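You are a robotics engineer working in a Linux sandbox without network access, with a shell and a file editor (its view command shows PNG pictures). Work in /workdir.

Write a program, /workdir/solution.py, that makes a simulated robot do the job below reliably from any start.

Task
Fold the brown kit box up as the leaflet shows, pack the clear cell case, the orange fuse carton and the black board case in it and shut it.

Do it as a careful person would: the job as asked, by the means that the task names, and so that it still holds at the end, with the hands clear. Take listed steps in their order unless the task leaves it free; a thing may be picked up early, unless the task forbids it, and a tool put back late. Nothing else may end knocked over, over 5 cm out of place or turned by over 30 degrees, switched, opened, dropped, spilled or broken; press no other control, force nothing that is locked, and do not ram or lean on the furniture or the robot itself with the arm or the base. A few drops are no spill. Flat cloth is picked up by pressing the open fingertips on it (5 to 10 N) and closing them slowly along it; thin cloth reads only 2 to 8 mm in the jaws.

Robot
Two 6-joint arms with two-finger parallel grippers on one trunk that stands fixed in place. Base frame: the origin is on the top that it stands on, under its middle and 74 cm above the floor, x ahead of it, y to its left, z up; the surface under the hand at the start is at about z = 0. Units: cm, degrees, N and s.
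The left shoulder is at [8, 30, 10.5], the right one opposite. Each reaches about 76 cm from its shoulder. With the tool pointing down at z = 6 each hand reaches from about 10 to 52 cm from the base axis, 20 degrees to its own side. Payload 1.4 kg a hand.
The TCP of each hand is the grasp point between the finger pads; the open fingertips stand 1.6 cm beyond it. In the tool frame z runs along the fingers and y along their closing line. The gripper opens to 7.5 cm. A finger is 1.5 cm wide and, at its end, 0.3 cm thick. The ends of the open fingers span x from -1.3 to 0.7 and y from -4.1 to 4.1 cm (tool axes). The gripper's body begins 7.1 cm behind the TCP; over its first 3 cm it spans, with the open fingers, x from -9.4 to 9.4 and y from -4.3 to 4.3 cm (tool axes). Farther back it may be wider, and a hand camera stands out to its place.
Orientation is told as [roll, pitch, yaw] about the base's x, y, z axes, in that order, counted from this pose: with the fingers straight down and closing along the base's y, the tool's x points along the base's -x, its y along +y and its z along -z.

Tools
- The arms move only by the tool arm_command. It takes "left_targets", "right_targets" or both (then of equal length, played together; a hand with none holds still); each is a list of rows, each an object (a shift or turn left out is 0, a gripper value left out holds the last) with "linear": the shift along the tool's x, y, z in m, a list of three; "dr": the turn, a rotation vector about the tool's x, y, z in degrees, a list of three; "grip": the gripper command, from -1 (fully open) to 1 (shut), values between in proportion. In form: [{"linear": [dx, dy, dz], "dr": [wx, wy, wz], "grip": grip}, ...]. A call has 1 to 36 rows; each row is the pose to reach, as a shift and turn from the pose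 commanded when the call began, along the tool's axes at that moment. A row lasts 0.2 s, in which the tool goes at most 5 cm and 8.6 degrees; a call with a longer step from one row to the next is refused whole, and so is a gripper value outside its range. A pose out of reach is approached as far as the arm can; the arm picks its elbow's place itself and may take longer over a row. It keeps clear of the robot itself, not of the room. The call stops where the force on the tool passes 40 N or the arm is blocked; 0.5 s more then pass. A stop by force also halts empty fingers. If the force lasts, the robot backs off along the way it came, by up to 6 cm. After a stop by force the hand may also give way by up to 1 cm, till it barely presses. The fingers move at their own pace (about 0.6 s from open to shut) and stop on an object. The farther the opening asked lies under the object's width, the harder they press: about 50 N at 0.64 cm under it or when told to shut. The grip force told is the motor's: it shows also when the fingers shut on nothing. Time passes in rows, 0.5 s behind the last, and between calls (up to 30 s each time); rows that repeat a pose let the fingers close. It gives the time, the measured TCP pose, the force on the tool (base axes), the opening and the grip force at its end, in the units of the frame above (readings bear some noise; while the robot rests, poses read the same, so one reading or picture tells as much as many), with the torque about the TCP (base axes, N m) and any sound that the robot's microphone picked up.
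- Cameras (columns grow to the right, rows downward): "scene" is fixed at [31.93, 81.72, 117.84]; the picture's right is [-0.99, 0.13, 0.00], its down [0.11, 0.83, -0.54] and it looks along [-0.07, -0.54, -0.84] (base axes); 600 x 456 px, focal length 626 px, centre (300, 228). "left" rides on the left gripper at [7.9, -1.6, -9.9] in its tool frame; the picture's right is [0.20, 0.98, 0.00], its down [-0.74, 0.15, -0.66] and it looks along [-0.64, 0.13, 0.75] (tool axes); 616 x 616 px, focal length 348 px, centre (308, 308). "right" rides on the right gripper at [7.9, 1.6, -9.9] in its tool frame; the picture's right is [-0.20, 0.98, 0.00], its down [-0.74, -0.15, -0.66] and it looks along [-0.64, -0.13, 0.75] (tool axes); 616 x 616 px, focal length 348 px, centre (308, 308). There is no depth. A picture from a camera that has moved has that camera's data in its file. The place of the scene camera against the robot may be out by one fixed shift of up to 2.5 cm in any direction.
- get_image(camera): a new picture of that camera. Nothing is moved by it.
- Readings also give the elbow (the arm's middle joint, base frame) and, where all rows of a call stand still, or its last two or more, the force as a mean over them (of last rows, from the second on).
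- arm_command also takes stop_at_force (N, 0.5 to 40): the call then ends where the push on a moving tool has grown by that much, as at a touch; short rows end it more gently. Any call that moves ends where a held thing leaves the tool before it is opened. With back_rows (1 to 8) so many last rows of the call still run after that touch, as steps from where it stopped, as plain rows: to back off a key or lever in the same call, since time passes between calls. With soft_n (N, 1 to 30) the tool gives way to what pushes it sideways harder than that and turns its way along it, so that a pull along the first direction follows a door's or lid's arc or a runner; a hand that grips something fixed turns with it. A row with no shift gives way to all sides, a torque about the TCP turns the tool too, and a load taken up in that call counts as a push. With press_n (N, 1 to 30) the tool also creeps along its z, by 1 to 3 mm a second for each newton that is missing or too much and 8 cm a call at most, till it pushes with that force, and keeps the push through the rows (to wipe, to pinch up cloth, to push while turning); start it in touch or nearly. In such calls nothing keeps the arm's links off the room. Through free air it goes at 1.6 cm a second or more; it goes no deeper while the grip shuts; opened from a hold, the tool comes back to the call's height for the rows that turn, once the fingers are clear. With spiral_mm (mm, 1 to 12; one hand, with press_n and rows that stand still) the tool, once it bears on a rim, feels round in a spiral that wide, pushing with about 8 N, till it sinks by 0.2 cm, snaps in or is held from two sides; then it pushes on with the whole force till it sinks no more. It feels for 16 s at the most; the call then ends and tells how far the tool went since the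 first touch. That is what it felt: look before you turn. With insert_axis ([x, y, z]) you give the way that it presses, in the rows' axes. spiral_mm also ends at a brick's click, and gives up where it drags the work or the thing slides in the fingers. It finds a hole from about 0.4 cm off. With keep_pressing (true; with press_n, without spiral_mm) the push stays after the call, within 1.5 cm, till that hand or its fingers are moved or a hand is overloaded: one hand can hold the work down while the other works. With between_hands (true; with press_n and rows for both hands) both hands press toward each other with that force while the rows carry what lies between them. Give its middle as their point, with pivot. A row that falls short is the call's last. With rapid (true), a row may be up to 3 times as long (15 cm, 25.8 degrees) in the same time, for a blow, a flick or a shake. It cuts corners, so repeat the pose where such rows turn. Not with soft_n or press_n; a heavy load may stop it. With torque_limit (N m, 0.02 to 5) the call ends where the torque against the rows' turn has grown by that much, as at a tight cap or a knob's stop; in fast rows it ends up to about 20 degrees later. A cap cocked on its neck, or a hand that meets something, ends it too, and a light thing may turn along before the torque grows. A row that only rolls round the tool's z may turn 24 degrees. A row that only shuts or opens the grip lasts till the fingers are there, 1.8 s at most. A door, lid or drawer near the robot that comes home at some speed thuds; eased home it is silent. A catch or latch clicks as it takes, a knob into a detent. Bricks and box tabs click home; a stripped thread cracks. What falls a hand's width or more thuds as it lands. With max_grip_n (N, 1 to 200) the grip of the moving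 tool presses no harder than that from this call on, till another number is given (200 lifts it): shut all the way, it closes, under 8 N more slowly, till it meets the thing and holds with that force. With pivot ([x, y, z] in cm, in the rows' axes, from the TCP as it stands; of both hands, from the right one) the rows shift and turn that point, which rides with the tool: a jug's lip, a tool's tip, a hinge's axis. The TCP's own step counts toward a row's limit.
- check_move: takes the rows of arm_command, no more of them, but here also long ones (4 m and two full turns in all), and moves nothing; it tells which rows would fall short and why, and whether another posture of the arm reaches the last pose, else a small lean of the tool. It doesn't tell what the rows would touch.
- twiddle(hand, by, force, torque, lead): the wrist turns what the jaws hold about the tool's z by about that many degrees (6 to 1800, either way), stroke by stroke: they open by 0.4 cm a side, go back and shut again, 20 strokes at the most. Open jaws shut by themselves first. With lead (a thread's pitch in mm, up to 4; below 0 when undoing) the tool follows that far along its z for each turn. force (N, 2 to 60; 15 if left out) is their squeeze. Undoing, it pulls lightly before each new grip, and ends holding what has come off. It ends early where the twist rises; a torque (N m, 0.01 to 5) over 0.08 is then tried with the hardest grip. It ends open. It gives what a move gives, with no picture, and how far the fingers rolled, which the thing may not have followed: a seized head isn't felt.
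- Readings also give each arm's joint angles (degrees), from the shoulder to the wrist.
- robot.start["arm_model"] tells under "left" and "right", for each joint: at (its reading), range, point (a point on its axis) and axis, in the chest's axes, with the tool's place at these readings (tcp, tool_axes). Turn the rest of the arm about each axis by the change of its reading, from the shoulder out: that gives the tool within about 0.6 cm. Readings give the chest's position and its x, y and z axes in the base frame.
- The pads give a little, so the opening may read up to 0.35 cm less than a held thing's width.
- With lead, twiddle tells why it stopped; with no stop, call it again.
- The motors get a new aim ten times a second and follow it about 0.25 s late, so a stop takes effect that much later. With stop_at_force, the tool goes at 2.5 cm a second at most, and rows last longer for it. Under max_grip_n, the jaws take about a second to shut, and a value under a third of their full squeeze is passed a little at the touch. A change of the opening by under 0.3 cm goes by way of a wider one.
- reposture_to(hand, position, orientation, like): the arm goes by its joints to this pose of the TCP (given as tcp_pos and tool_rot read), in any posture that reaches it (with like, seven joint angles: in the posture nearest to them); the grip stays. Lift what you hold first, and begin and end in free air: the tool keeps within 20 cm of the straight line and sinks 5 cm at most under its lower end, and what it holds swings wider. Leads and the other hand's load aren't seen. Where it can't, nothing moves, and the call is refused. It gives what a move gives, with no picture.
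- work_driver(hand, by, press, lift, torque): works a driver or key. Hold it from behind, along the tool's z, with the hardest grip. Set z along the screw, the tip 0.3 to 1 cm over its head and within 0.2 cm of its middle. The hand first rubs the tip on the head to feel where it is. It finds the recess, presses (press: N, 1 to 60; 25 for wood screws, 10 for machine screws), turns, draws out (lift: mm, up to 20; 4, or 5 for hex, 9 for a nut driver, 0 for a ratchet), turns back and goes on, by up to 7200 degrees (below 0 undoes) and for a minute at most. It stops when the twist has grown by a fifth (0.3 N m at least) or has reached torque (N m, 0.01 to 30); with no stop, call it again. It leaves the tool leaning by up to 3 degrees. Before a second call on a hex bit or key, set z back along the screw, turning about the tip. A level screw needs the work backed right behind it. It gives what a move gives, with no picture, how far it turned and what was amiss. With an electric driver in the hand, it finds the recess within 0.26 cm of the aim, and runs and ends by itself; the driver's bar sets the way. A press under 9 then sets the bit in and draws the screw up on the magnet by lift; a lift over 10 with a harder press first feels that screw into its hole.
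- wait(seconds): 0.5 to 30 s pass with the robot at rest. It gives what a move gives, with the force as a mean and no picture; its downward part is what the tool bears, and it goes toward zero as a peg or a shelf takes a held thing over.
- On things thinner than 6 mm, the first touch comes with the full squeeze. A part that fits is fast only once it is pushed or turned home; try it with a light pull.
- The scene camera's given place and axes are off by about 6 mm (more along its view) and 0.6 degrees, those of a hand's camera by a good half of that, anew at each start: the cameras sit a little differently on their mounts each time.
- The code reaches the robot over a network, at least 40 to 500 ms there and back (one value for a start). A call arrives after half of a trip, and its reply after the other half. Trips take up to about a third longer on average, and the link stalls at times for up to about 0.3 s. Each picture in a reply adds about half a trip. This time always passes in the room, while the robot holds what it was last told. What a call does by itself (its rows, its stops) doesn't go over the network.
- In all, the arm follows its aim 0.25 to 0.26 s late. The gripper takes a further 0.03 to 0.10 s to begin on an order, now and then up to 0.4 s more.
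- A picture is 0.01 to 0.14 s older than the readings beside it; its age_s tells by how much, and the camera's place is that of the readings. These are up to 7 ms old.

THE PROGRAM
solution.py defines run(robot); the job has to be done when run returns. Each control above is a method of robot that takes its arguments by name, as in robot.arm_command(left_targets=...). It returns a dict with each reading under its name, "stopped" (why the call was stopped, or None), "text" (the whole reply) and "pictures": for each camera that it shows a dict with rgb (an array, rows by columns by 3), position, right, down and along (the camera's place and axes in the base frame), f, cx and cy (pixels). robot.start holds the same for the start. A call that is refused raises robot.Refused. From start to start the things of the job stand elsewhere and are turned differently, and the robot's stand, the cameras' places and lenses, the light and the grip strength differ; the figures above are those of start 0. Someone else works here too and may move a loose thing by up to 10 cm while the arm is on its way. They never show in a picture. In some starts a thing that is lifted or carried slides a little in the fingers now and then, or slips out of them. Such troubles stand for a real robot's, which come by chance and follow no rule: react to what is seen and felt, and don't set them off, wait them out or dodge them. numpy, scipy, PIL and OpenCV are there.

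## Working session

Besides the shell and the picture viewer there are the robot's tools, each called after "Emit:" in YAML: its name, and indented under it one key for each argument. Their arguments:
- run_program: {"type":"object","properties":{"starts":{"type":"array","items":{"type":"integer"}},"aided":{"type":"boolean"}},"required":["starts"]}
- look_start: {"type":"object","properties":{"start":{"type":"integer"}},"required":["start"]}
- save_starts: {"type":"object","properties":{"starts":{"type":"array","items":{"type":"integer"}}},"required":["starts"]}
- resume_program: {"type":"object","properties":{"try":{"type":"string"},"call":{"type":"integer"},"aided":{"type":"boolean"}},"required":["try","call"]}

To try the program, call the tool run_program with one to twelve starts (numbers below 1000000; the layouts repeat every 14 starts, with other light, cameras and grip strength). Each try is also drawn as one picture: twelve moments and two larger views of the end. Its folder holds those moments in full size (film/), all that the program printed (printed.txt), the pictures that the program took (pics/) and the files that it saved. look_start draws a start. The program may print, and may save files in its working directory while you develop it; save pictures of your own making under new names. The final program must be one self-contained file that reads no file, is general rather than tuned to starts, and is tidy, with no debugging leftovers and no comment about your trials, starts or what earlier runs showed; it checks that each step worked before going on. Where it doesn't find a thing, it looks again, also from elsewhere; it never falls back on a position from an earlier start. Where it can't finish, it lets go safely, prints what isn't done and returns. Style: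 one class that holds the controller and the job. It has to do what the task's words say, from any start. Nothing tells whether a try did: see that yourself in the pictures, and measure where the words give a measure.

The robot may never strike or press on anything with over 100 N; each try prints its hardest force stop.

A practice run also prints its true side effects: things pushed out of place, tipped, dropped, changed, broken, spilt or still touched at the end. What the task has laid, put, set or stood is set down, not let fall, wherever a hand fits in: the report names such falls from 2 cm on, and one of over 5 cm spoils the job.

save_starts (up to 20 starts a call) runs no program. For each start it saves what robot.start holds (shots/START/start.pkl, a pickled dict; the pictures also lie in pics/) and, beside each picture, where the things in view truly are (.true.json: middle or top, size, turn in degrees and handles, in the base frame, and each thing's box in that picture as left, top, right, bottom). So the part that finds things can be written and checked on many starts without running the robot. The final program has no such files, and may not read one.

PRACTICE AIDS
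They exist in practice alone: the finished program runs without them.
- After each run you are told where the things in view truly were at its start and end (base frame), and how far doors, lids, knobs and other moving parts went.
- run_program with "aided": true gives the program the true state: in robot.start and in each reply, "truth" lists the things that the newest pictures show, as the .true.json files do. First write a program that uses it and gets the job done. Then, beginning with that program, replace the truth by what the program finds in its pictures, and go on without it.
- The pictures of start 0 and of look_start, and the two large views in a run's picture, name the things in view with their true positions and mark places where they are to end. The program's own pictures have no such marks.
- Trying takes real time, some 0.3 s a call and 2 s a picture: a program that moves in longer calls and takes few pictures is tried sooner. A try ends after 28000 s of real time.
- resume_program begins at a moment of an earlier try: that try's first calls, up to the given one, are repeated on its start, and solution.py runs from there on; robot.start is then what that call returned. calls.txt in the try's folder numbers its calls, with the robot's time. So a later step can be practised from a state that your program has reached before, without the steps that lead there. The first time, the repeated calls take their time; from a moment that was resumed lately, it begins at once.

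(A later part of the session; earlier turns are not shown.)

```bash
cd /workdir; cat src/05_box.py
```

```text
# ---------------------------------------------------------------- the box
CARD = .3
Panel = namedtuple('Panel', 'parent hinge outward outline')


def both_halves(half):
    return half + [(x, -y) for x, y in half[::-1]]


def cut_panels():
    """The blank as it lies flat: each panel with its parent, a point of its crease, the way it runs on, its outline."""
    panels = {'floor': (None, (0, 0), X, both_halves([(6.4, 9.15), (-6.4, 9.15)])),
              'front': ('floor', (-6.4, 0), -X, both_halves([(-6.4, 9.15), (-10.33, 9.15)])),
              'rim': ('front', (-10.33, 0), -X, both_halves([(-10.33, 8.87), (-11.02, 8.86)])),
              'inner': ('rim', (-11.02, 0), -X, both_halves([(-11.02, 8.86), (-14.57, 8.59), (-14.58, 6.9), (-14.87, 6.7),
                                                             (-14.87, 3.5), (-14.58, 3.3)])),
              'back': ('floor', (6.4, 0), X, both_halves([(10.3, 8.95), (6.4, 8.95)])),
              'lid': ('back', (10.3, 0), X, both_halves([(22.13, 8.7), (10.3, 8.7)])),
              'flap': ('lid', (22.13, 0), X, both_halves([(25.15, 7.04), (22.13, 8.17)]))}
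    for name, s in SIDE.items():
        def flip(points):
            return [(x, y * s) for x, y in points[::s]]
        side = name + ' side'
        panels[side] = ('floor', (0, 9.15 * s), Y * s, flip([(6.05, 9.15), (6.05, 13.03), (-6.05, 13.03), (-6.05, 9.15)]))
        panels[name + ' front ear'] = (side, (-6.05, 11 * s), -X, flip(
            [(-6.05, 9.45), (-6.05, 12.83), (-8.96, 12.83), (-11, 11.82), (-11, 9.45)]))
        panels[name + ' back ear'] = (side, (6.05, 11 * s), X, flip(
            [(10.8, 9.45), (10.8, 11.81), (8.76, 12.82), (6.05, 12.82), (6.05, 9.45)]))
        panels[name + ' wing'] = ('lid', (17.3, 8.7 * s), Y * s, flip(
            [(21.44, 8.7), (20.27, 11.76), (14.37, 11.76), (12.78, 10.96), (11.44, 9.92), (10.84, 8.7)]))
    return {name: Panel(parent, vec(*hinge, CARD / 2), outward, np.array([(x, y, CARD / 2) for x, y in outline]))
            for name, (parent, hinge, outward, outline) in panels.items()}


PANELS = cut_panels()


def frame_of(pose):
    """Axes and origin of something that lies on the table at (x, y, yaw)."""
    return about(Z, pose[2]), vec(pose[0], pose[1], 0)


def distance(a, b):
    """How far two poses lie apart; four degrees count as a cm."""
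    return np.linalg.norm((a - b)[..., :2], axis=-1) + np.abs(wrap((a - b)[..., 2])) / 4


def panel_frames(pose, folds):
    """For each panel, the turn and shift that take it from the flat blank to its place."""
    frames = {'floor': frame_of(pose)}
    for name, panel in PANELS.items():
        if panel.parent:
            R, t = frames[panel.parent]
            fold = about(np.cross(panel.outward, Z), folds.get(name, 0.))
            frames[name] = R @ fold, t + R @ (panel.hinge - fold @ panel.hinge)
    return frames


def edge_points(outline, step):
    return np.array([a + (b - a) * k for a, b in zip(outline, np.roll(outline, -1, 0))
                     for k in np.arange(0, 1, 1 / np.ceil(np.linalg.norm(b - a) / step))])


def spread(outline, step):
    """Points along a flat outline and over its inside."""
    low, high = outline.min(0), outline.max(0)
    contour = outline[:, :2].astype(np.float32)
    return np.vstack([edge_points(outline, step)] + [
        vec(x, y, low[2]) for x in np.arange(low[0] + step, high[0], step)
        for y in np.arange(low[1] + step, high[1], step) if cv2.pointPolygonTest(contour, (x, y), True) > step / 3])


PANEL_POINTS = {name: spread(panel.outline, 1.8) for name, panel in PANELS.items()}
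PANEL_EDGES = {name: edge_points(panel.outline, .7) for name, panel in PANELS.items()}


def box_points(pose, folds, points=PANEL_POINTS):
    return np.vstack([points[name] @ R.T + t for name, (R, t) in panel_frames(pose, folds).items()])


def placed(ways, pose):
    """Ways given in the box frame, in the robot's frame."""
    R, t = frame_of(pose)
    return [w._replace(tip=R @ w.tip + t, axes=R @ w.axes, force=R @ w.force) for w in ways]


def all_placed(rows, pose):
    """The same for stacked ways."""
    R, t = frame_of(pose)
    return rows._replace(tip=rows.tip @ R.T + t, axes=R @ rows.axes, force=rows.force @ R.T)


def stacked(ways):
    """The fields of a list of ways as arrays."""
    return Way(*(np.array(field, float) for field in zip(*ways)))


def chosen(rows, index):
    """Some rows of arrays that belong together."""
    return type(rows)(*(field[index] for field in rows))


def between(start, ways, step, turn=6., newtons=3.):
    """The ways with as many points between them as keep each row within a step, a turn and a change of force."""
    rows = []
    for end in ways:
        rotation = spin_of(inverse(start.axes) @ end.axes)
        count = max(np.linalg.norm(end.tip - start.tip) / step, np.linalg.norm(rotation) / turn,
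                    np.linalg.norm(end.force - start.force) / newtons, abs(end.width - start.width) / 1.5)
        count = max(1, int(np.ceil(count - 1e-6)))
        for k in np.arange(1, count + 1) / count:
            rows.append(Way(start.tip + (end.tip - start.tip) * k, start.axes @ spin(rotation * k),
                            start.width + (end.width - start.width) * k,
                            start.force + (end.force - start.force) * k, end.finger))
        start = end
    return rows


def pad(point, push, finger, tilt=4., width=OPEN, force=np.zeros(3), lean=0.):
    """The pose that has the end of one finger's inner face at a point, facing the way of the push."""
    across = push * cos(tilt) + Z * sin(tilt)
    axes = about(across, lean) @ tool_axes(push * sin(tilt) - Z * cos(tilt), -finger * across)
    return Way(point + across * width / 2, axes, width, force, finger)


def leaning(azimuth, lean, roll):
    """Axes of a tool whose wrist stands off toward an azimuth, rolled about its fingers."""
    return about(Z, azimuth) @ about(Y, lean) @ about(Z, roll) @ DOWN


def arc(hinge, push, angle, radius):
    """A point of a panel that has been raised by an angle from lying flat against the push."""
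    return hinge + (Z * sin(angle) - push * cos(angle)) * radius


def normal(push, angle):
    """The way in which such a panel moves on."""
    return push * sin(angle) + Z * cos(angle)


def prise_ways(hinge, push, length, squeeze, finger):
    """Raises a flat panel a little, by the friction of a finger that is pushed hard against its edge."""
    def at(angle, beyond=0., height=-.15, force=0 * Z):
        return pad(arc(hinge, push, angle, length + beyond) + height * Z, push, finger, 7, 4.5, force)

    def lifting(a, newtons):
        return at(a, 0, -.12, newtons * normal(push, a) - arc(0, push, a, squeeze))

    return {'down': [at(0, 1.4, 3), at(0, 1.1, .5), at(0, .9, force=-6 * Z)],
            'bite': [at(0, force=squeeze * push - 6 * Z)],
            'lift': [at(0, force=squeeze * push)] + [lifting(*row) for row in (
                (5, 2.7), (10, 4.2), (15, 5.7), (20, 5.7), (25, 5.7), (25, 7), (26, 8.3), (27, 9.6), (28, 11))],
            'let go': [at(25), at(25, 1.4)]}


def crease_ways(hinge, push, length, angle, finger):
    """Sweeps a panel that stands a little off the table over to an angle, and follows it back to its rest."""
    def at(a, force=0 * Z, clear=0.):
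        point = arc(hinge, push, a, length - 1) - .15 * normal(push, a)
        if a < 88:
            point = arc(hinge, push, a, length) - Z - .15 * push
        return pad(np.maximum(point - clear * push, vec(-99, -99, .15)), push, finger, 10, 4.5, force)

    sweep = [at(45, 9 * push + Z)]
    sweep += [at(a, 4.5 * normal(push, a) + 1.5 * push) for a in np.arange(60, angle - 10, 15)]
    sweep += [at(angle, 8 * normal(push, angle))] * 3
    back = [at(a, clear=.4) for a in (*np.arange(angle - 20, 85, -20), 70)]
    return {'sweep': sweep, 'back': back + [back[-1]._replace(tip=back[-1].tip + 5 * Z)]}


def finger_end(depth):
    """Corners of the shut fingers' last cm, from the tip, in the tool's axes."""
    return np.array([(x, s * (.25 + .17 * d), -d) for d in (0, depth) for x in (.7, -.4 - .9 * d) for s in (1, -1)])


def finger_room(rows, points):
    """Least gap between the wedges of the fingers, at each of some ways (stacked), and some points."""
    x, y, z = np.moveaxis((points - rows.tip[:, None]) @ rows.axes, -1, 0)
    y = np.abs(y) - rows.width[:, None] / 2
    return np.max([x - .7, .74 * (.9 * z - .4 - x), z, -z - 7, y - .25 + .17 * z, -y], 0).min(1, initial=9)


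def ear_ways(side, end, lean, leaning_to, heel):
    """Leads an ear round its upright crease with the shut fingertips, then sets the side upright again.

    Directions are told as the ear's angle at which its outer face looks that way; heel is a first and a last one.
    Gives None unless the very tips touch the ear at first: a touch higher up would push the side over instead.
    """
    def outside(a):
        return side * Y * cos(a) + end * X * sin(a)

    def axes_at(a):
        return about(np.cross(Z, outside(leaning_to)), lean) @ tool_axes(-Z, np.cross(Z, outside(np.interp(a, (0, 150), heel))))

    def reach(a, depth):
        return (-finger_end(depth) @ axes_at(a).T @ outside(a)).max()

    def at(a, clear=0., newtons=0., above=0.):
        height = np.interp(a, (0, 70), (.9, 2.2))
        tip = vec(6.05 * end, 9.45 * side, height + above) + 3.4 * outside(a + 90)
        return Way(tip + (.15 + clear + reach(a, 3.3 - height)) * outside(a), axes_at(a), 0., -newtons * outside(a))

    def beside(clear, height, newtons=0.):
        return Way(vec(4 * end, (9.3 + reach(0, 1) + clear) * side, height), axes_at(0), 0., -newtons * side * Y)

    if any((-finger_end(1)[4:] @ axes_at(a).T @ outside(a)).max() > reach(a, 0) - .06 for a in (-10, 10, 30)):
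        return None
    return {'down': [at(-40, 1, above=4), at(-40, 1)],
            'sweep': [at(a, newtons=1.2) for a in (-25, -5, 15, 35, 55, 75, 95, 115, 135, 148)],
            'back': [at(a, .3) for a in (125, 100, 75)] + [at(75, .3, above=3)],
            'square': [beside(1.3, 5.2), beside(1.3, 2.8), beside(-.15, 2.8, 1.5), beside(1, 2.8), beside(1, 5.2)]}


def side_grip(side, x, closing, lean):
    """The jaws round a standing side."""
    return Way(vec(x, 9.4 * side, 1.3), about(Y, lean) @ tool_axes(-Z, closing * Y), 3.5)


def tipped(end, angle):
    """Turn and shift that tip the box over the crease of its front (-1) or back (1) wall."""
    R, hinge = about(Y, end * angle), vec(6.4 * end, 0, .15)
    return R, hinge - R @ hinge


def chain_ways(hinge, push, reach, finger, angles):
    """Raises a row of panels whose end is a little off the table through some angles."""
    def at(a):
        overlap, tilt = np.interp(a, (14, 32, 50, 70), (1.6, 2, 2.2, 2.1)), np.interp(a, (50, 70, 90), (20, 12, 0))
        tip = arc(hinge, push, a, reach) - overlap * Z if a < 70 else arc(hinge, push, a, reach - overlap)
        return pad(tip - .15 * push, push, finger, tilt, 4.5, 26 / reach * unit(push + normal(push, a)))

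    return {'under': [pad(arc(hinge, push, 0, reach + 1) + h * Z, push, finger, 20, 4.5) for h in (3.5, .15)],
            'raise': [at(a) for a in angles]}


def roll_ways(y, finger):
    """Starts the rim's first crease, rolls the inner wall over the ears and pushes its foot home."""
    upright, foot = pad(0, X, finger, 0).axes, vec(-6.4, y, .15)

    def pinching(front, newtons=0., width=0.):
        return Way(arc(foot, X, front, 3.93) + .25 * Z, upright, width, -newtons * normal(X, front))

    def pressing(x, z, force=0 * Z, tilt=0., width=4.):
        return pad(vec(x, y, z), -X, -finger, tilt, width, force)

    def clinching(tilt, newtons):
        return pressing(-5.5, 1.15, -newtons * Z, tilt, 1.1 + .03 * tilt)._replace(width=0.)

    def rolling(front, rim, inner, newtons, slant=0., tilt=0.):
        angle = front + rim + inner
        x, _, z = arc(foot, X, front, 3.93) + arc(0, X, front + rim, .69) + arc(0, X, angle, 2.9) - .15 * normal(X, angle)
        return pressing(x - .25 * (angle < 180), z, newtons * normal(X, angle + slant), tilt)

    return {'pinch': [pinching(90, width=2.)] + [pinching(90)] * 2,
            'bend': [pinching(a, n) for a, n in ((70, 0), (50, 3), (28, 6), (8, 6))],
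            'leave': [pinching(45), pinching(45, width=4.), pressing(-7, 8.3)],
            'behind': [pressing(-14, 8.3), pressing(-14, 4.2)],
            'roll': [rolling(20, 42, 0, 0), rolling(38, 44, 0, 1), rolling(55, 46, 0, 2), rolling(72, 48, 0, 3),
                     rolling(86, 52, 3, 3.5), rolling(90, 64, 8, 5)],
            'tuck': [rolling(90, 74, 16, 7.5, 10), rolling(90, 78, 35, 8.5, 10, 3), rolling(90, 80, 55, 8, 0, 6),
                     rolling(90, 84, 75, 8, -10, 7)],
            'inside': [pressing(-4.3, 6.5), pressing(-4.3, 1.6)],
            'near': [pressing(-4.6, 1.2, -7 * X, 4, 2.4)] * 2,
            'clinch': [clinching(0, 0)] * 4,
            'latch': [clinching(tilt, 8) for tilt in (0, 7, 12, 17, 22)],
            'off': [pressing(-5, 1.2, tilt=8, width=3.)] * 2 + [pressing(-4.8, 6)]}


def slanted(push, lean, roll, sway=0.):
    """Axes of a tool whose wrist trails a push by lean and stands to one side of it by sway."""
    return about(push, sway) @ leaning(np.degrees(np.arctan2(-push[1], -push[0])), lean, roll)


def touching(point, push, axes, depth, force):
    """The shut fingers, at some depth from their tip, against a point."""
    along = axes[:, 2]
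    facing = unit(push - along * (push @ along))
    return Way(point + depth * along - facing * (finger_end(depth)[4:] @ axes.T @ facing).max(), axes, 0., force)


def pushing(end, push, angle, axes, overlap, force=0 * Z):
    """The shut fingers against the outer face of a raised panel, reaching over its end by overlap."""
    outside = -normal(push, angle)
    depth = overlap if axes[:, 2] @ outside > -.1 else 0.
    return touching(end + .15 * outside - (overlap - depth) * arc(0, push, angle, 1), push, axes, depth, force)


def ramp_ways(hinge, push, raised, angle, newtons, roll, sway):
    """Sets the fingers as a ramp under a wing or flap of the raised lid, and sweeps it over once the lid is flat."""
    def at(a, force=0 * Z, shift=0 * Z):
        axes = slanted(push, np.interp(a, (40, 110), (34 if roll else 28, 18)), roll, sway)
        way = pushing(arc(hinge, push, a, 3.04), push, a, axes, np.interp(a, (45, 85, 130), (1.7, 1.3, .8)), force)
        sunk = max(.3 - (way.tip + finger_end(1) @ axes.T)[:, 2].min(), 0) * (a < 90)
        return way._replace(tip=way.tip + shift + sunk * Z)

    R, t = tipped(1, -raised)
    edge = R @ arc(hinge, push, 0, 3.04) + t - .15 * Z
    low, high = np.split(at(38).tip + finger_end(1) @ at(38).axes.T, 2)
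    beside_edge = low + (high - low) * ((edge - low)[:, 2:] / (high - low)[:, 2:]).clip(0, 9)
    short = np.clip(((beside_edge - edge) @ push).max() + .1, 0, 1)
    return {'under': [at(38, shift=-2.8 * push + 5.5 * Z), at(38, shift=-2.8 * push), at(38, shift=-short * push)],
            'meet': [at(38, 2 * push)],
            'sweep': [at(a, newtons * normal(push, max(a, 78))) for a in (*range(45, angle - 8, 15), angle, angle, angle)],
            'back': [at(a, shift=-.4 * push) for a in (*range(angle - 20, 85, -20), 75)] + [at(75, shift=5 * Z - push)]}


def lid_end(y, angle):
    """A point of the flap's crease; the lid turns first about the back wall's foot and then about its top."""
    return arc(vec(6.4, y, .15), -X, min(angle, 90), 3.9) + arc(0, -X, angle, 11.83)


def back_ways(y, roll, sway):
    """Raises the back wall by the lid's end."""
    def at(a, newtons=0., shift=0 * Z):
        way = pushing(lid_end(y, a), -X, a, slanted(-X, np.interp(a, (20, 90), (20, 12)), roll, sway), 1.8, newtons * normal(-X, a))
        return way._replace(tip=way.tip + shift)

    return {'under': [at(10, shift=1.8 * X + 7 * Z), at(10, shift=1.8 * X)],
            'raise': [at(10, 1)] + [at(a, 2) for a in (22, 35, 50, 65, 80, 92, 100)],
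            'back': [at(a, shift=.5 * X) for a in (90, 75, 60, 45)] + [at(42, shift=2 * X + 5 * Z)]}


def shut_ways(y, finger, sway, start, angle):
    """Draws the lid over from an angle with one finger, folds the flap under with the other and presses the lid home."""
    def at(a, lean, forward=0., down=0., shift=0 * Z, width=6.8):
        point = lid_end(y, a) - np.interp(a, (50, 130), (1.8, 2.2)) * arc(0, -X, max(a, 90 + lean), 1) - .2 * normal(-X, a)
        return pad(point + shift, -X, finger, -lean, width, -forward * X - down * Z, sway)

    def cradling(a, flap, radius, down=2.5, clear=0.):
        rear = lid_end(y, a) - arc(0, -X, a, K['d']) - .2 * normal(-X, a)
        front = lid_end(y, a) + arc(0, -X, a + flap, radius) - (.15 + clear) * normal(-X, a + flap)
        tilt = np.degrees(np.arcsin(unit(front - rear)[2]))
        return pad(rear, -X, finger, tilt, np.linalg.norm(front - rear), -down * Z, sway)._replace(finger=-finger)

    def pressing(a, lean, down, width):
        return pad(lid_end(y, a) - arc(0, -X, a, K['d']) - .2 * normal(-X, a), -X, finger, -lean, width, -down * Z, sway)

    draw = [(47, start), (62, start + 3, 1, -.5), (75, start + 8, 1.5), (90, start + 10, 2, 1),
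            (104, start + 10, 2, 2.5), (116, start + 10, 1.5, 3), (131, start / 2 + 6, .5, 3.5)]
    draw = [row for row in draw if row[0] > angle - 8]
    above, a0, f = np.interp(angle, (47, 90), (5, 3)), K['a0'], K['f']
    return {'behind': [at(angle - 5, draw[0][1], shift=2 * X + above * Z), at(angle - 5, draw[0][1], shift=1.5 * X)],
            'draw': [at(*row) for row in draw],
            'swing': [at(143, 4, 0, 4), at(150, -8, 0, 3.5)],
            'cradle': [cradling(a0, 45, K['r0'], clear=.4), cradling(a0, 62, K['r0'])],
            'fold': [cradling(a0 + 1, 82, K['r1'], K['down']), cradling(a0 + 2, 102, K['r2'], K['down']), cradling(a0 + 4, f, K['r3'], K['down'])],
            'tuck': [cradling(a, f - K['df'] * (a > 165), K['r3'], K['down2']) for a in (161, K['a1'])],
            'press': [pressing(K['a1'] + 1, K['l1'], 5, K['w1']), pressing(175, -2, 6, 5.2), pressing(178, -8, 7, 5.4), pressing(181, -10, 9, 5.4)]}


K = dict(keep=1, l1=8, w1=4.3, d=4.2, r0=2.7, r1=2.8, r2=2.7, r3=2.2, a0=150, a1=170, f=125, df=0, down=2.5, down2=5, f0=4, most=13, slack=.6, gain=1.3, tries=3)


def stoppers(y):
    """Ways (stacked) in which the shut fingertips can stand against the back wall."""
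    return stacked([touching(vec(6.55, y, 2.2), -X, leaning(azimuth, lean, roll), 0., -5 * X)
                    for azimuth, lean in ((0, 18), (0, 30), (40, 22), (-40, 22), (40, 35), (-40, 35), (60, 38), (-60, 38))
                    for roll in range(0, 360, 30)])


def holds(points, newtons, pull=0 * Z, height=CARD):
    """Ways (stacked) in which the shut fingertips can press on some points of the card."""
    axes = leaning(*np.array(list(product(range(0, 360, 30), (12, 25, 38), range(0, 360, 45)))).T)
    tips = np.repeat([(point[0], point[1], height) for point in points], len(axes), 0)
    return Way(tips, np.tile(axes, (len(points), 1, 1)), 0 * tips[:, 0], 0 * tips + pull - newtons * Z, 0 * tips[:, 0])


def lid_press(hold, angle):
    """The way of a hold on the lid while that is raised by an angle."""
    R, t = tipped(1, -angle)
    return hold._replace(tip=R @ hold.tip + t, force=0 * Z)


def eased(way, shift=0 * Z):
    """A way without its force, shifted."""
    return way._replace(tip=way.tip + shift, force=0 * way.force)


def pushed(way, force):
    return way._replace(force=way.force + force)


def hovering(hold):
    return eased(hold, HOVER)


def slipping_out(hold):
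    """Where a hand that holds the box from inside goes to when the lid is over it."""
    return eased(hold, 3 * Z - 2 * hold.axes[..., 2] - 3.5 * X)


def standing_off(stopper):
    return eased(stopper, HOVER + X)


# Ways to hold the box and to leave off (both stacked), the standing card to keep clear of and by how much,
# and the stages that the hold lasts for if not for all.
Hold = namedtuple('Hold', 'ways exits card margin stages')
# A way to do a step: the working hand, its ways stage by stage, and the other hand's holds.
Option = namedtuple('Option', 'hand stages holds')
# An option with the room that it leaves and with one way for each hold.
Plan = namedtuple('Plan', 'room hand stages holds')
NO_PLAN = Plan(-1., None, None, None)


# Poses of the box near which both arms have room for a step; their mirror images serve for the mirrored steps.
STATIONS = {'left side': [(21, 19, 135), (27, 18, 40), (21, 8, 60)], 'right side': [(19, 14, 150)],
            'right back ear': [(22, 16, 135)], 'right front ear': [(17, 12, 140)],
            'left front ear': [(19, 16, 135), (29, 26, 100)], 'left back ear': [(24, 20, 150), (29, 26, 60)],
            'front crease': [(20, 5, 75)], 'front': [(20, 5, 75)], 'back crease': [(20, 5, 75), (17, 12, 30)],
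            'left wing': [(17, 12, 30)], 'right wing': [(23, 30, -50), (23, 22, -110)], 'flap': [(22, 16, -105)],
            'back': [(24, 12, -105)], 'pack': [(19, 11, -60), (19, 4, 15)],
            'shut': [(19, 4, 15), (21, 6, 30), (24, -6, 60), (21, 14, -160)]}
BENCH, BENCH_RADIUS = vec(23, 15, 0), 30.                 # the room that the box needs on its way between them
GRID = vec(1.5, 1.5, 7.5)                                 # the steps in which its poses are searched
OVERHANG = 6.                                             # how far flat card may stand out over the table's edge


def mirrored(step):
    """A step's name with left and right swapped."""
    return ' '.join(OTHER.get(word, word) for word in step.split())


def outcomes(step):
    """The folds that a step should leave, and then others that it may leave."""
    side, kind, raised = step.split()[0], step.split()[-1], 16
    creases, *angles = {
        'side': ((step, side + ' front ear', side + ' back ear'), (89, -25, -25), (68, 0, 0), (35, 0, 0), (4, 0, 0)),
        'ear': ((step, side + ' side'), (90, 89), (50, 89), (15, 89), (-25, 89)),
        'crease': ((side,), (raised if side == 'back' else 12,), (8,), (2,)),
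        'front': (('front', 'rim', 'inner'), (89, 84, 96), (60, 50, 50), (55, 45, 0), (50, 0, 0), (20, 45, 0), (10, 0, 0)),
        'wing': ((step, 'back'), (97, raised), (72, raised), (45, raised), (10, raised)),
        'flap': ((step, 'back'), (68, raised), (95, raised), (40, raised), (10, raised)),
        'back': (('back',), (47,), (30,), (raised,)),
        'shut': (('back', 'lid', 'flap'), (88, 92, 88), (88, 70, 75), (70, 55, 75), (51, 51, 75), (47, 0, 70))}[kind]
    return [dict(zip(creases, folds)) for folds in angles]


class Trouble(Exception):
    """A step cannot be done."""


# ---------------------------------------------------------------- the things to pack
HIDDEN, OTHER_SORT, TABLE, BROWN, PAPER, GREEN, ORANGE, YELLOW = range(8)
# Length, width and height; its Y in the box; the size of what isn't clear; the sort of its pixels and how well they fill it.
Item = namedtuple('Item', 'size slot seen sort share')
ITEMS = {'clear cell case': Item(vec(7.4, 4.4, 2.3), 5., vec(6.7, 3.6, 2.1), GREEN, .8),
         'orange fuse carton': Item(vec(7.2, 3.2, 2.8), 0., vec(7.2, 3.2, 2.8), ORANGE, .85),
         'black board case': Item(vec(7.7, 4.5, 2.2), -5., vec(7.7, 4.5, 2.2), YELLOW, .55)}
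# A way to take a thing somewhere: the room at its ends, the hand, its grip, and the thing's poses and heights.
Carry = namedtuple('Carry', 'room hand grip poses heights')


def item_points(name, pose):
    """Points on the top of a thing that lies at (x, y, yaw)."""
    R, t = frame_of(pose)
    return np.array([(x, y, 1) for x in (-.5, -.17, .17, .5) for y in (-.5, 0, .5)]) * ITEMS[name].size @ R.T + t


def item_grips(name):
    """Ways (stacked) of having the jaws round a thing, and how unwelcome each is."""
    size = ITEMS[name].size
    grips = stacked([Way(vec(x, 0, max(.9, size[2] - 1.6)), about(Y, lean) @ tool_axes(-Z, closing * Y), size[1] + 1)
                     for x in (0, -2.2, 2.2) for closing in (1, -1) for lean in range(-36, 37, 12)])
    return grips, 6 * (1 + grips.axes[:, 2, 2]) + .3 * np.abs(grips.tip[:, 0])


def glide(corners, step=1.5, turn=5.):
    """Evenly spaced poses (x, y, yaw) along straight legs."""
    corners = np.array(corners)
    gone = np.r_[0, np.cumsum(np.linalg.norm(np.diff(corners, axis=0) / (step, step, turn), axis=1))]
    return np.array([np.interp(np.linspace(0, gone[-1], 2 + int(gone[-1])), gone, column) for column in corners.T]).T


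def node_at(grid, poses):
    """The numbers of those poses of a grid (by yaw, x and y) that lie nearest to some others."""
    x, y, yaw = np.round((poses - grid[0, 0, 0]) / GRID).astype(int).T
    return np.ravel_multi_index((yaw, x, y), grid.shape[:3], mode=('wrap', 'clip', 'clip'))


def round_the_base(hand, start, end, least):
    """Three poses between two others, on an arc that keeps so far off an arm's base."""
    base, k = vec(6, 30 * SIDE[hand], 0), vec(.25, .5, .75)
    x, y, yaw = (np.array([start, end]) - base).T
    radius, azimuth, yaw = (a + (b - a) * k for a, b in (np.hypot(x, y), np.arctan2(y, x), yaw))
    radius = np.maximum(radius, least)
    return base + np.c_[radius * np.cos(azimuth), radius * np.sin(azimuth), yaw]


def riding(way, poses):
    """A way that is fixed to a thing, at each of the thing's poses."""
    R, ones = about(Z, poses[:, 2]), np.ones(len(poses))
    return Way(R @ way.tip + poses * vec(1, 1, 0), R @ way.axes, way.width * ones, R @ way.force, way.finger * ones)


def dragging(ways, toward):
    """Ways that press something on the table, with the force added that its friction takes on the way somewhere."""
    toward = toward * vec(1, 1, 0)
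    return [way._replace(force=way.force - .45 * way.force[2] * toward / max(np.linalg.norm(toward), 2)) for way in ways]


def pose_held(hand, grip):
    """The pose of a thing, from the pose of the hand and of its grip on the thing."""
    R = hand.axes @ grip.axes.T
    yaw = np.degrees(np.arctan2(R[1, 0] - R[0, 1], R[0, 0] + R[1, 1]))
    return vec(*(hand.tip - about(Z, yaw) @ grip.tip)[:2], yaw)
```

```bash
cd /workdir; cat dev/opt_shut.py; cat dev/mj.py; cat dev/load.py
```

```text
exec(open('/workdir/dev/load.py').read()); exec(open('/workdir/dev/mj.py').read())
import copy, multiprocessing as mp
POSES=[(21,13.9,-160),(19,4,15),(21,6,30),(24,-6,60),(16,-.4,-15.5),(19,-4,-15)]
class Stop(Exception): pass
def prepared(seed):
    def tuck(s,hand,stages,stopper): s.args=hand,stages,stopper; raise Stop(s)
    old=MJ.tuck_flap; MJ.tuck_flap=tuck
    try: shut_trial(seed,POSES[seed%len(POSES)],err=1.15)
    except Stop as e: g=e.args[0]
    finally: MJ.tuck_flap=old
    hand,st,_=g.args; w=st['draw'][0]
    g.opt=min(((y,f,sw,s0) for y in(4.5,-4.5) for f in(1,-1) for sw in(-30,-15,0,15,30) for s0 in(12,0,-20)),key=lambda o:np.abs(SW(o).tip-w.tip).sum()+np.abs(SW(o).axes-w.axes).sum()); g.robot=None; g.notes=[]; return g
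_sw={}
def SW(o):
    if o not in _sw: _sw[o]=shut_ways(*o,47)['draw'][0]
    return _sw[o]
def trial(g0,k,verbose=False):
    K.update(k); g=copy.copy(g0); g.d=copy.copy(g0.d); g.m=copy.copy(g0.m); g.verbose=verbose
    for n in('sent','wanted','aim','trailing','target','readings','notes'): setattr(g,n,copy.deepcopy(getattr(g0,n)))
    hand,_,stopper=g.args; g.hardest=0; g.said=g.tuck_flap(hand,shut_ways(*g.opt,47),stopper); F=g.tf(); g.z=g.here(hand).tip[2]
    g.mx=max(int(re.search(r'flap=(-?\d+)',l)[1]) for l in g.notes); g.ok=F['back']+F['lid']>177 and F['flap']>70; g.rest=g.rests()['flap']
    g.score=g.ok*(1-np.clip((g.rest-75)/6,0,1))-np.clip((g.hardest-18)/40,0,.5)-.1*np.clip((100-g.mx)/10,0,1); return g
def job(a): g=trial(G[a[0]],a[1]); return g.score,g.ok,g.rest,g.mx,g.hardest,g.z
def load(n):
    global G
    G=[prepared(s) for s in range(n)]
    G=[g for g in G if g.tf()['back']+g.tf()['lid']>135]; print(len(G),'drawn of',n,sorted({g.opt for g in G}),flush=True)
if __name__=='__main__':
    load(72); K0=dict(K); rng=np.random.default_rng(0)
    sig=dict(keep=.15,l1=5,w1=.35,d=.4,r0=.2,r1=.2,r2=.2,r3=.2,a0=3,a1=1.3,f=5,df=5,down=1,down2=1.2,f0=1,gain=.25); names=list(sig); mean=np.array([K0[n] for n in names],float); sd=np.array(list(sig.values()))
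    with mp.Pool(2) as p:
        for gen in range(8):
            C=mean+sd*rng.normal(size=(700,len(names))); idx=np.arange(700)%len(G)
            R=np.array(p.map(job,[(i,{**K0,**dict(zip(names,c))}) for i,c in zip(idx,C)]))
            adv=R[:,0]-np.array([R[idx==i,0].mean() for i in range(len(G))])[idx]; grad=adv@((C-mean)/sd)/len(adv)/ (adv.std()+1e-9)
            print(gen,f'score {R[:,0].mean():.3f} ok {R[:,1].mean():.3f}',{n:round(m,2) for n,m in zip(names,mean.tolist())},'t',(grad*np.sqrt(700)).round(1),flush=True); mean=mean+sd*np.clip(grad*5,-.8,.8)
# own MuJoCo model of the two arms and the box's back half, for trying recipes offline
import mujoco, sys, linecache
def S_(v): return ' '.join(f'{x:.6g}' for x in np.ravel(v))
def quat(R): return np.roll(Rotation.from_matrix(R).as_quat(),1)
LEN={'back':17.9,'lid':17.4,'flap':16.3,'left wing':10.6,'right wing':10.6,'left back ear':3.4,'right back ear':3.4}
FIXED={'left side':89,'right side':89,'front':89,'rim':84,'inner':96}
Q0=np.array([0,0,90,90,90,0.]); DEAD=np.radians([.28,.75,.45,.6,.55,.5]); PLAY=np.radians([.22,0,0,.55,.55,.5])
def build(P):
    assets=[]; acts=[]; eq=[]; body=''
    def mesh(n,V): assets.append(f'<mesh name="{n}" vertex="{S_(V/100)}"/>'); return n
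    for h in HANDS:
        p,R=links(h,Q0); piv,ax=joint_lines(h,p,R); s=f'<body pos="{S_(P["off"][h]/100)}">'
        for j in range(6):
            s+=f'<body gravcomp="1"><inertial pos="{S_(piv[j]/100)}" mass="{.5 if j<3 else .15}" diaginertia=".001 .001 .001"/><joint name="{h}{j}" pos="{S_(piv[j]/100)}" axis="{S_(ax[j])}" damping="{STIFFNESS[j]*.08}" armature="{.05 if j<3 else .004}" frictionloss="{STIFFNESS[j]*DEAD[j]*P["jf"]}" solreffriction=".005 1" solimpfriction=".99 .999 .001"/>'
            acts.append(f'<position name="{h}{j}" joint="{h}{j}" kp="{STIFFNESS[j]}"/>')
            if PLAY[j]: s+=f'<joint name="{h}p{j}" pos="{S_(piv[j]/100)}" axis="{S_(ax[j])}" damping="{STIFFNESS[j]*.08}" armature=".004" stiffness="{STIFFNESS[j]*2.5}" range="{-PLAY[j]} {PLAY[j]}" solreflimit=".005 1"/>'
        s+=f'<body name="{h}tool" pos="{S_((p[5]+R[5]@TIP)/100)}" quat="{S_(quat(R[5]))}">'
        for f in (1,-1):
            V=np.array([(x,f*y,-d) for d in (0,5.5) for x in (.7,-.4-.9*d) for y in (0,.25+.17*d)])
            s+=f'<body gravcomp="1"><joint name="{h}f{f}" type="slide" axis="0 {f} 0" damping="40" armature=".3" range="0 .0375"/><geom name="{h}f{f}" type="mesh" mesh="{mesh(h+str(f),V)}" mass=".03" friction="{P["mu"]}" priority="1" contype="2" conaffinity="1"/></body>'
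        eq.append(f'<joint joint1="{h}f1" joint2="{h}f-1" solref=".005 1" solimp=".99 .999 .001"/>'); acts.append(f'<position name="{h}g" joint="{h}f1" kp="30000" forcerange="-60 60"/>')
        body+=s+'</body>'*8
    fr=panel_frames((0,0,0),FIXED)
    def geom(n,R=np.eye(3),t=0*Z):
        o=PANELS[n].outline; V=np.vstack([o+.15*Z,o-.15*Z])@R.T+t
        if len(o)==4 and n!='flap' or n=='inner':
            lo,hi=o.min(0),o.max(0); lo[0]+=.3*(n=='inner'); return f'<geom name="{n}" type="box" size="{S_((hi-lo+.3*Z)/200)}" pos="{S_((R@(hi+lo)/2+t)/100)}" quat="{S_(quat(R))}" density="{P["rho"]}"/>'
        return f'<geom name="{n}" type="mesh" mesh="{mesh(n,V)}" density="{P["rho"]}"/>'
    def hinged(n,kids='',R=np.eye(3),t=0*Z):
        p=PANELS[n]; M=LEN[n]*P['c']/100*P.get(n+' c',1)
        acts.append(f'<position name="{n}" joint="{n}" kp="{M/np.radians(P["yield"])}" forcerange="{-M} {M}"/>')
        return f'<body pos="{S_(t/100)}" quat="{S_(quat(R))}"><joint name="{n}" pos="{S_(p.hinge/100)}" axis="{S_(np.cross(p.outward,Z))}" damping="{M*.04}" armature="3e-5" range="-1.5 3.0" stiffness="{M*P["hard"]}"/>{geom(n)}{kids}</body>'
    b='<body name="box"><freejoint name="box"/>'+geom('floor')+''.join(geom(n,*fr[n]) for n in FIXED)
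    for h in HANDS: b+=hinged(h+' back ear','',*fr[h+' side'])
    if P.get('packed'):
        for n,it in ITEMS.items(): b+=f'<geom type="box" size="{S_(it.size/200)}" pos="{S_(vec(0,it.slot,.3+it.size[2]/2)/100)}" mass=".05"/>'
    b+=hinged('back',hinged('lid',hinged('flap')+hinged('left wing')+hinged('right wing')))+'</body>'
    return mujoco.MjModel.from_xml_string(f'''<mujoco><compiler angle="radian"/><option timestep=".002" cone="elliptic" impratio="20" integrator="implicitfast" noslip_iterations="4"><flag filterparent="enable"/></option>
<default><geom solref=".005 1" solimp=".98 .998 .0005" friction="{P["muc"]}"/></default><asset>{"".join(assets)}</asset>
<worldbody><geom type="plane" size="1 1 .1" friction="{P["mut"]}" priority="1"/>{body}{b}</worldbody>
<contact>{"".join(f'<pair geom1="{h} back ear" geom2="{g}" friction="{P["muc"]} {P["muc"]} 0 0 0" solref=".005 1" solimp=".98 .998 .0005"/>' for h in HANDS for g in ())}</contact><equality>{"".join(eq)}</equality><actuator>{"".join(acts)}</actuator></mujoco>''')
def params(seed,**kw):
    r=np.random.default_rng(seed); e=kw.pop('err',1)
    P=dict(off={h:r.normal(size=3)*vec(.22,.22,.18)*e for h in HANDS},mu=r.uniform(.45,1.),muc=r.uniform(.4,.5),mut=r.uniform(.35,.5),c=r.uniform(1.05,1.3),jf=r.uniform(.8,1.2),rho=185,hard=.05,
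           box=r.normal(size=3)*vec(.12,.12,.7)*e,trip=r.uniform(.1,.7),u=r.random(4)); P['yield']=13; P.update(kw); return P
class MJ(BoxPacker):
    plans={}; verbose=False
    def __init__(s,P,pose,folds,rests):
        super().__init__(FAKE); s.P=P; s.m=build(P); s.d=mujoco.MjData(s.m); s.state[:60]=0; s.pose=pose; s.readings=dict(s.readings,stopped=None,text=''); s.hardest=0; s.notes=[]
        s.expect({**FIXED,'left back ear':90,'right back ear':90,'left front ear':90,'right front ear':90,**folds}); m,d=s.m,s.d
        s.qa={h:[m.joint(f'{h}{j}').qposadr[0] for j in range(6)] for h in HANDS}; s.ca={h:[m.actuator(f'{h}{j}').id for j in range(7) if j<6]+[m.actuator(h+'g').id] for h in HANDS}
        s.cq=[m.joint(n).qposadr[0] for n in LEN]; s.cc=[m.actuator(n).id for n in LEN]; s.cj=[m.joint(n).id for n in LEN]
        d.qpos[s.cq]=d.ctrl[s.cc]=m.qpos_spring[s.cq]=np.radians([{'left back ear':90,'right back ear':90,**folds,**rests}.get(n,0) for n in LEN])
        tp=pose+P['box']; d.joint('box').qpos=np.r_[tp[:2]/100,0,quat(about(Z,tp[2]))]; s.target={}
        for h in HANDS: s.jump(h,PARKED,0.)
        s.tick(10)
    def jump(s,h,q,w):
        s.sent[h]=s.wanted[h]=q; s.aim[h]=s.way_at(h,q,w); s.target[h]=np.r_[np.radians(q-Q0),w/200]; s.d.ctrl[s.ca[h]]=s.target[h]; s.d.qpos[s.qa[h]]=s.target[h][:6]; s.trailing[h]=np.zeros(6)
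        for f in (1,-1): s.d.joint(f'{h}f{f}').qpos=w/200
    def tick(s,n):
        d=s.d
        for _ in range(n):
            for h in HANDS:
                c=d.ctrl[s.ca[h]]; step=(s.target[h]-c)*.2; step[6]=np.clip(s.target[h][6]-c[6],-.0008,.0008); d.ctrl[s.ca[h]]=c+step
            q,r=d.qpos[s.cq],d.ctrl[s.cc]; r=r+(np.abs(q-r)>np.radians(13))*(.6*q-r)*.02/3.3*(np.sign(q-r)==np.sign(.6*q-r)); d.ctrl[s.cc]=s.m.qpos_spring[s.cq]=r
            mujoco.mj_step(s.m,d,10)
        for h in HANDS: s.readings[h+'_gripper_width']=200*d.joint(h+'f1').qpos[0]
    def read_angles(s,h): return np.degrees(s.d.qpos[s.qa[h]])+Q0 if hasattr(s,'qa') else PARKED
    def send(s,paths,**o):
        paths={h:s.rows_for(h,p) for h,p in paths.items()}
        for k in range(max(map(len,paths.values()))):
            for half in (.5,1):
                for h,p in paths.items():
                    r=p[min(k,len(p)-1)]; s.target[h]=s.target[h]+(np.r_[np.radians(r[:6]-Q0),r[6]/200]-s.target[h])*half
                s.tick(5)
            s.hardest=max(s.hardest,*(np.linalg.norm(s.force(h)) for h in HANDS))
        s.sent.update({h:p[-1,:6] for h,p in paths.items()}); s.tick(25); s.tick(int(s.P['trip']*50))
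    def force(s,h):
        mujoco.mj_rnePostConstraint(s.m,s.d); return sum(s.d.cfrc_ext[s.m.geom(f'{h}f{f}').bodyid[0],3:] for f in (1,-1))
    def pause(s,t): s.tick(int(50*t))
    def travel(s,h,w): s.jump(h,s.angles(h,w.tip,w.axes)[0],w.width); s.aim[h]=eased(w); s.tick(s.slow)
    slow=10
    def park(s,h,needed=None):
        s.jump(h,PARKED,0.); s.tick(s.slow)
    def confirm_box(s,h): pass
    def bring(s,step,options,plan_at):
        key=(step,tuple(s.pose.round()),s.P.get('pick'))
        if key not in s.plans: s.state[:54]=PLANERR; s.plans[key]=plan_at(s.pose,[o for o in options if s.P.get('pick',lambda o:True)(o)]); s.state[:54]=0
        return s.plans[key]
    def options(s,step): return [] if (step,tuple(s.pose.round()),s.P.get('pick')) in s.plans else super().options(step)
    def finish(s,step,hand,*a,**k): s.said=(a,k); s.rise(OTHER[hand],6.5); s.rise(hand,12); s.pause(2)
    def tf(s): return dict(zip(LEN,np.degrees(s.d.qpos[s.cq])))
    def rests(s): return dict(zip(LEN,np.degrees(s.d.ctrl[s.cc])))
    def tbox(s):
        q=s.d.joint('box').qpos; R,t=frame_of(s.pose); T=Rotation.from_quat(np.roll(q[3:],-1)).as_matrix(); p=q[:3]*100+T@(6.4*X)-t
        return np.r_[(R.T@p)[:2]-(6.4,0),wrap(np.degrees(np.arctan2(T[1,0],T[0,0]))-s.pose[2])]
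    def st(s,tag,*hands):
        R,t=frame_of(s.pose); o=[]
        for h in hands: w=s.here(h); o.append(f"{h[0]} {R.T@(w.tip-t)} e{R.T@(w.tip-s.aim[h].tip)} F{(R.T@s.force(h)).round(0)} w{w.width:.1f}")
        F=s.tf(); line=' '.join([f't{s.d.time:.0f}',tag,*o,'|',*[f'{short(n)}={F[n]:.0f}' for n in s.show],f'box{s.tbox()}']); line=re.sub(r'\[ ','[',re.sub(' +',' ',line)); s.notes.append(line)
        if s.verbose: print(line)
    show=('back','lid','flap')
    def tag(s):
        f=sys._getframe(2); return '+'.join(re.findall(r"stages\['(.*?)'\]",linecache.getline(f.f_code.co_filename,f.f_lineno))) or f.f_code.co_name
    def work(s,ways,*a,**k): tag=s.tag(); super().work(ways,*a,**k); s.st(tag,*ways)
    def follow(s,h,*a,**k): tag=s.tag(); r=super().follow(h,*a,**k); s.st(tag+f' f{np.linalg.norm(s.aim[h].force):.0f}',h); return r
FAKE=Fake(0); PLANERR=ckpt('077_start5',20).state[:54].copy(); np.set_printoptions(precision=1)
def shut_trial(seed,pose=(21,13.7,-160),rest=None,verbose=False,**kw):
    r=np.random.default_rng(seed+999); y=r.uniform(13,70); kw={'yield':y,'c':np.interp(y,(13,70),(1.15,1.7)),'flap c':r.uniform(.5,1),'back c':r.uniform(.5,1),'mu':r.uniform(.55,1.3),**kw}
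    P=params(seed,packed=1,**kw); rest=rest or 48+26*P['u'][0]
    g=MJ(P,vec(*pose),{'back':47,'lid':0,'flap':65,'left wing':100,'right wing':100},{'flap':rest,'left wing':96+7*P['u'][1],'right wing':96+7*P['u'][2]}); g.verbose=verbose; g.rest0=rest
    try: g.shut_lid('shut')
    except Trouble as t: g.said=str(t); g.let_go(); g.pause(3)
    return g
def wing_trial(seed,step,pose,verbose=False,start=0,**kw):
    P=params(seed,**kw); done={'flap':{'left wing':100,'right wing':100},'right wing':{'left wing':100},'left wing':{}}[step]; back=14+6*P['u'][0]
    g=MJ(P,vec(*pose),{'back':back,'lid':0,'flap':0,'left wing':0,'right wing':0,**done,step:start},{}); g.verbose=verbose; g.show=('back',step); g.expect({'back':17})
    try: g.fold_wing(step)
    except Trouble as t: g.said=str(t); g.let_go(); g.pause(3)
    return g
import glob,pickle,json,time,sys,os
for _f in [None]:
    _src=''.join(open(f).read() for f in sorted(glob.glob('/workdir/src/*.py')))
    exec(compile(_src,'/workdir/build.py','exec')); open('/workdir/build.py','w').write(_src)
np.set_printoptions(precision=2,suppress=True,linewidth=170)
class Fake:
    def __init__(s,k): s.start=pickle.load(open(f'/workdir/shots/{k}/start.pkl','rb'))
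def truths(k):
    T={}
    for f in glob.glob(f'/workdir/shots/{k}/pics/*.true.json'):
        J=json.load(open(f))
        for t in (J if isinstance(J,list) else J['things']): T[t['name']]=t
    return T
def blocks_of(T):
    B=[]
    if 'leaflet' in T: t=T['leaflet']; B.append(block(t['centre'],t['yaw'],t['size'],22))
    if 'parts bin' in T: t=T['parts bin']; B.append(block(t['centre'],t['yaw'],t['size']))
    return B
def short(n): return ''.join(w[0] for w in n.split()).upper() if ' ' in n else n
def ckpt(run,step):
    g=BoxPacker(Fake(0)); d=pickle.load(open(max(glob.glob((f'/tmp/dry/{run}' if isinstance(run,int) else f'/workdir/runs/{run}')+f'/ckpt{step:02d}_*'),key=os.path.getmtime),'rb')); g.state[:]=d.pop('state'); d.pop('last'); g.__dict__.update(d); g.readings=dict(g.readings)
    g.aim={h:g.way_at(h,g.wanted[h],0.) for h in HANDS}; return g
```

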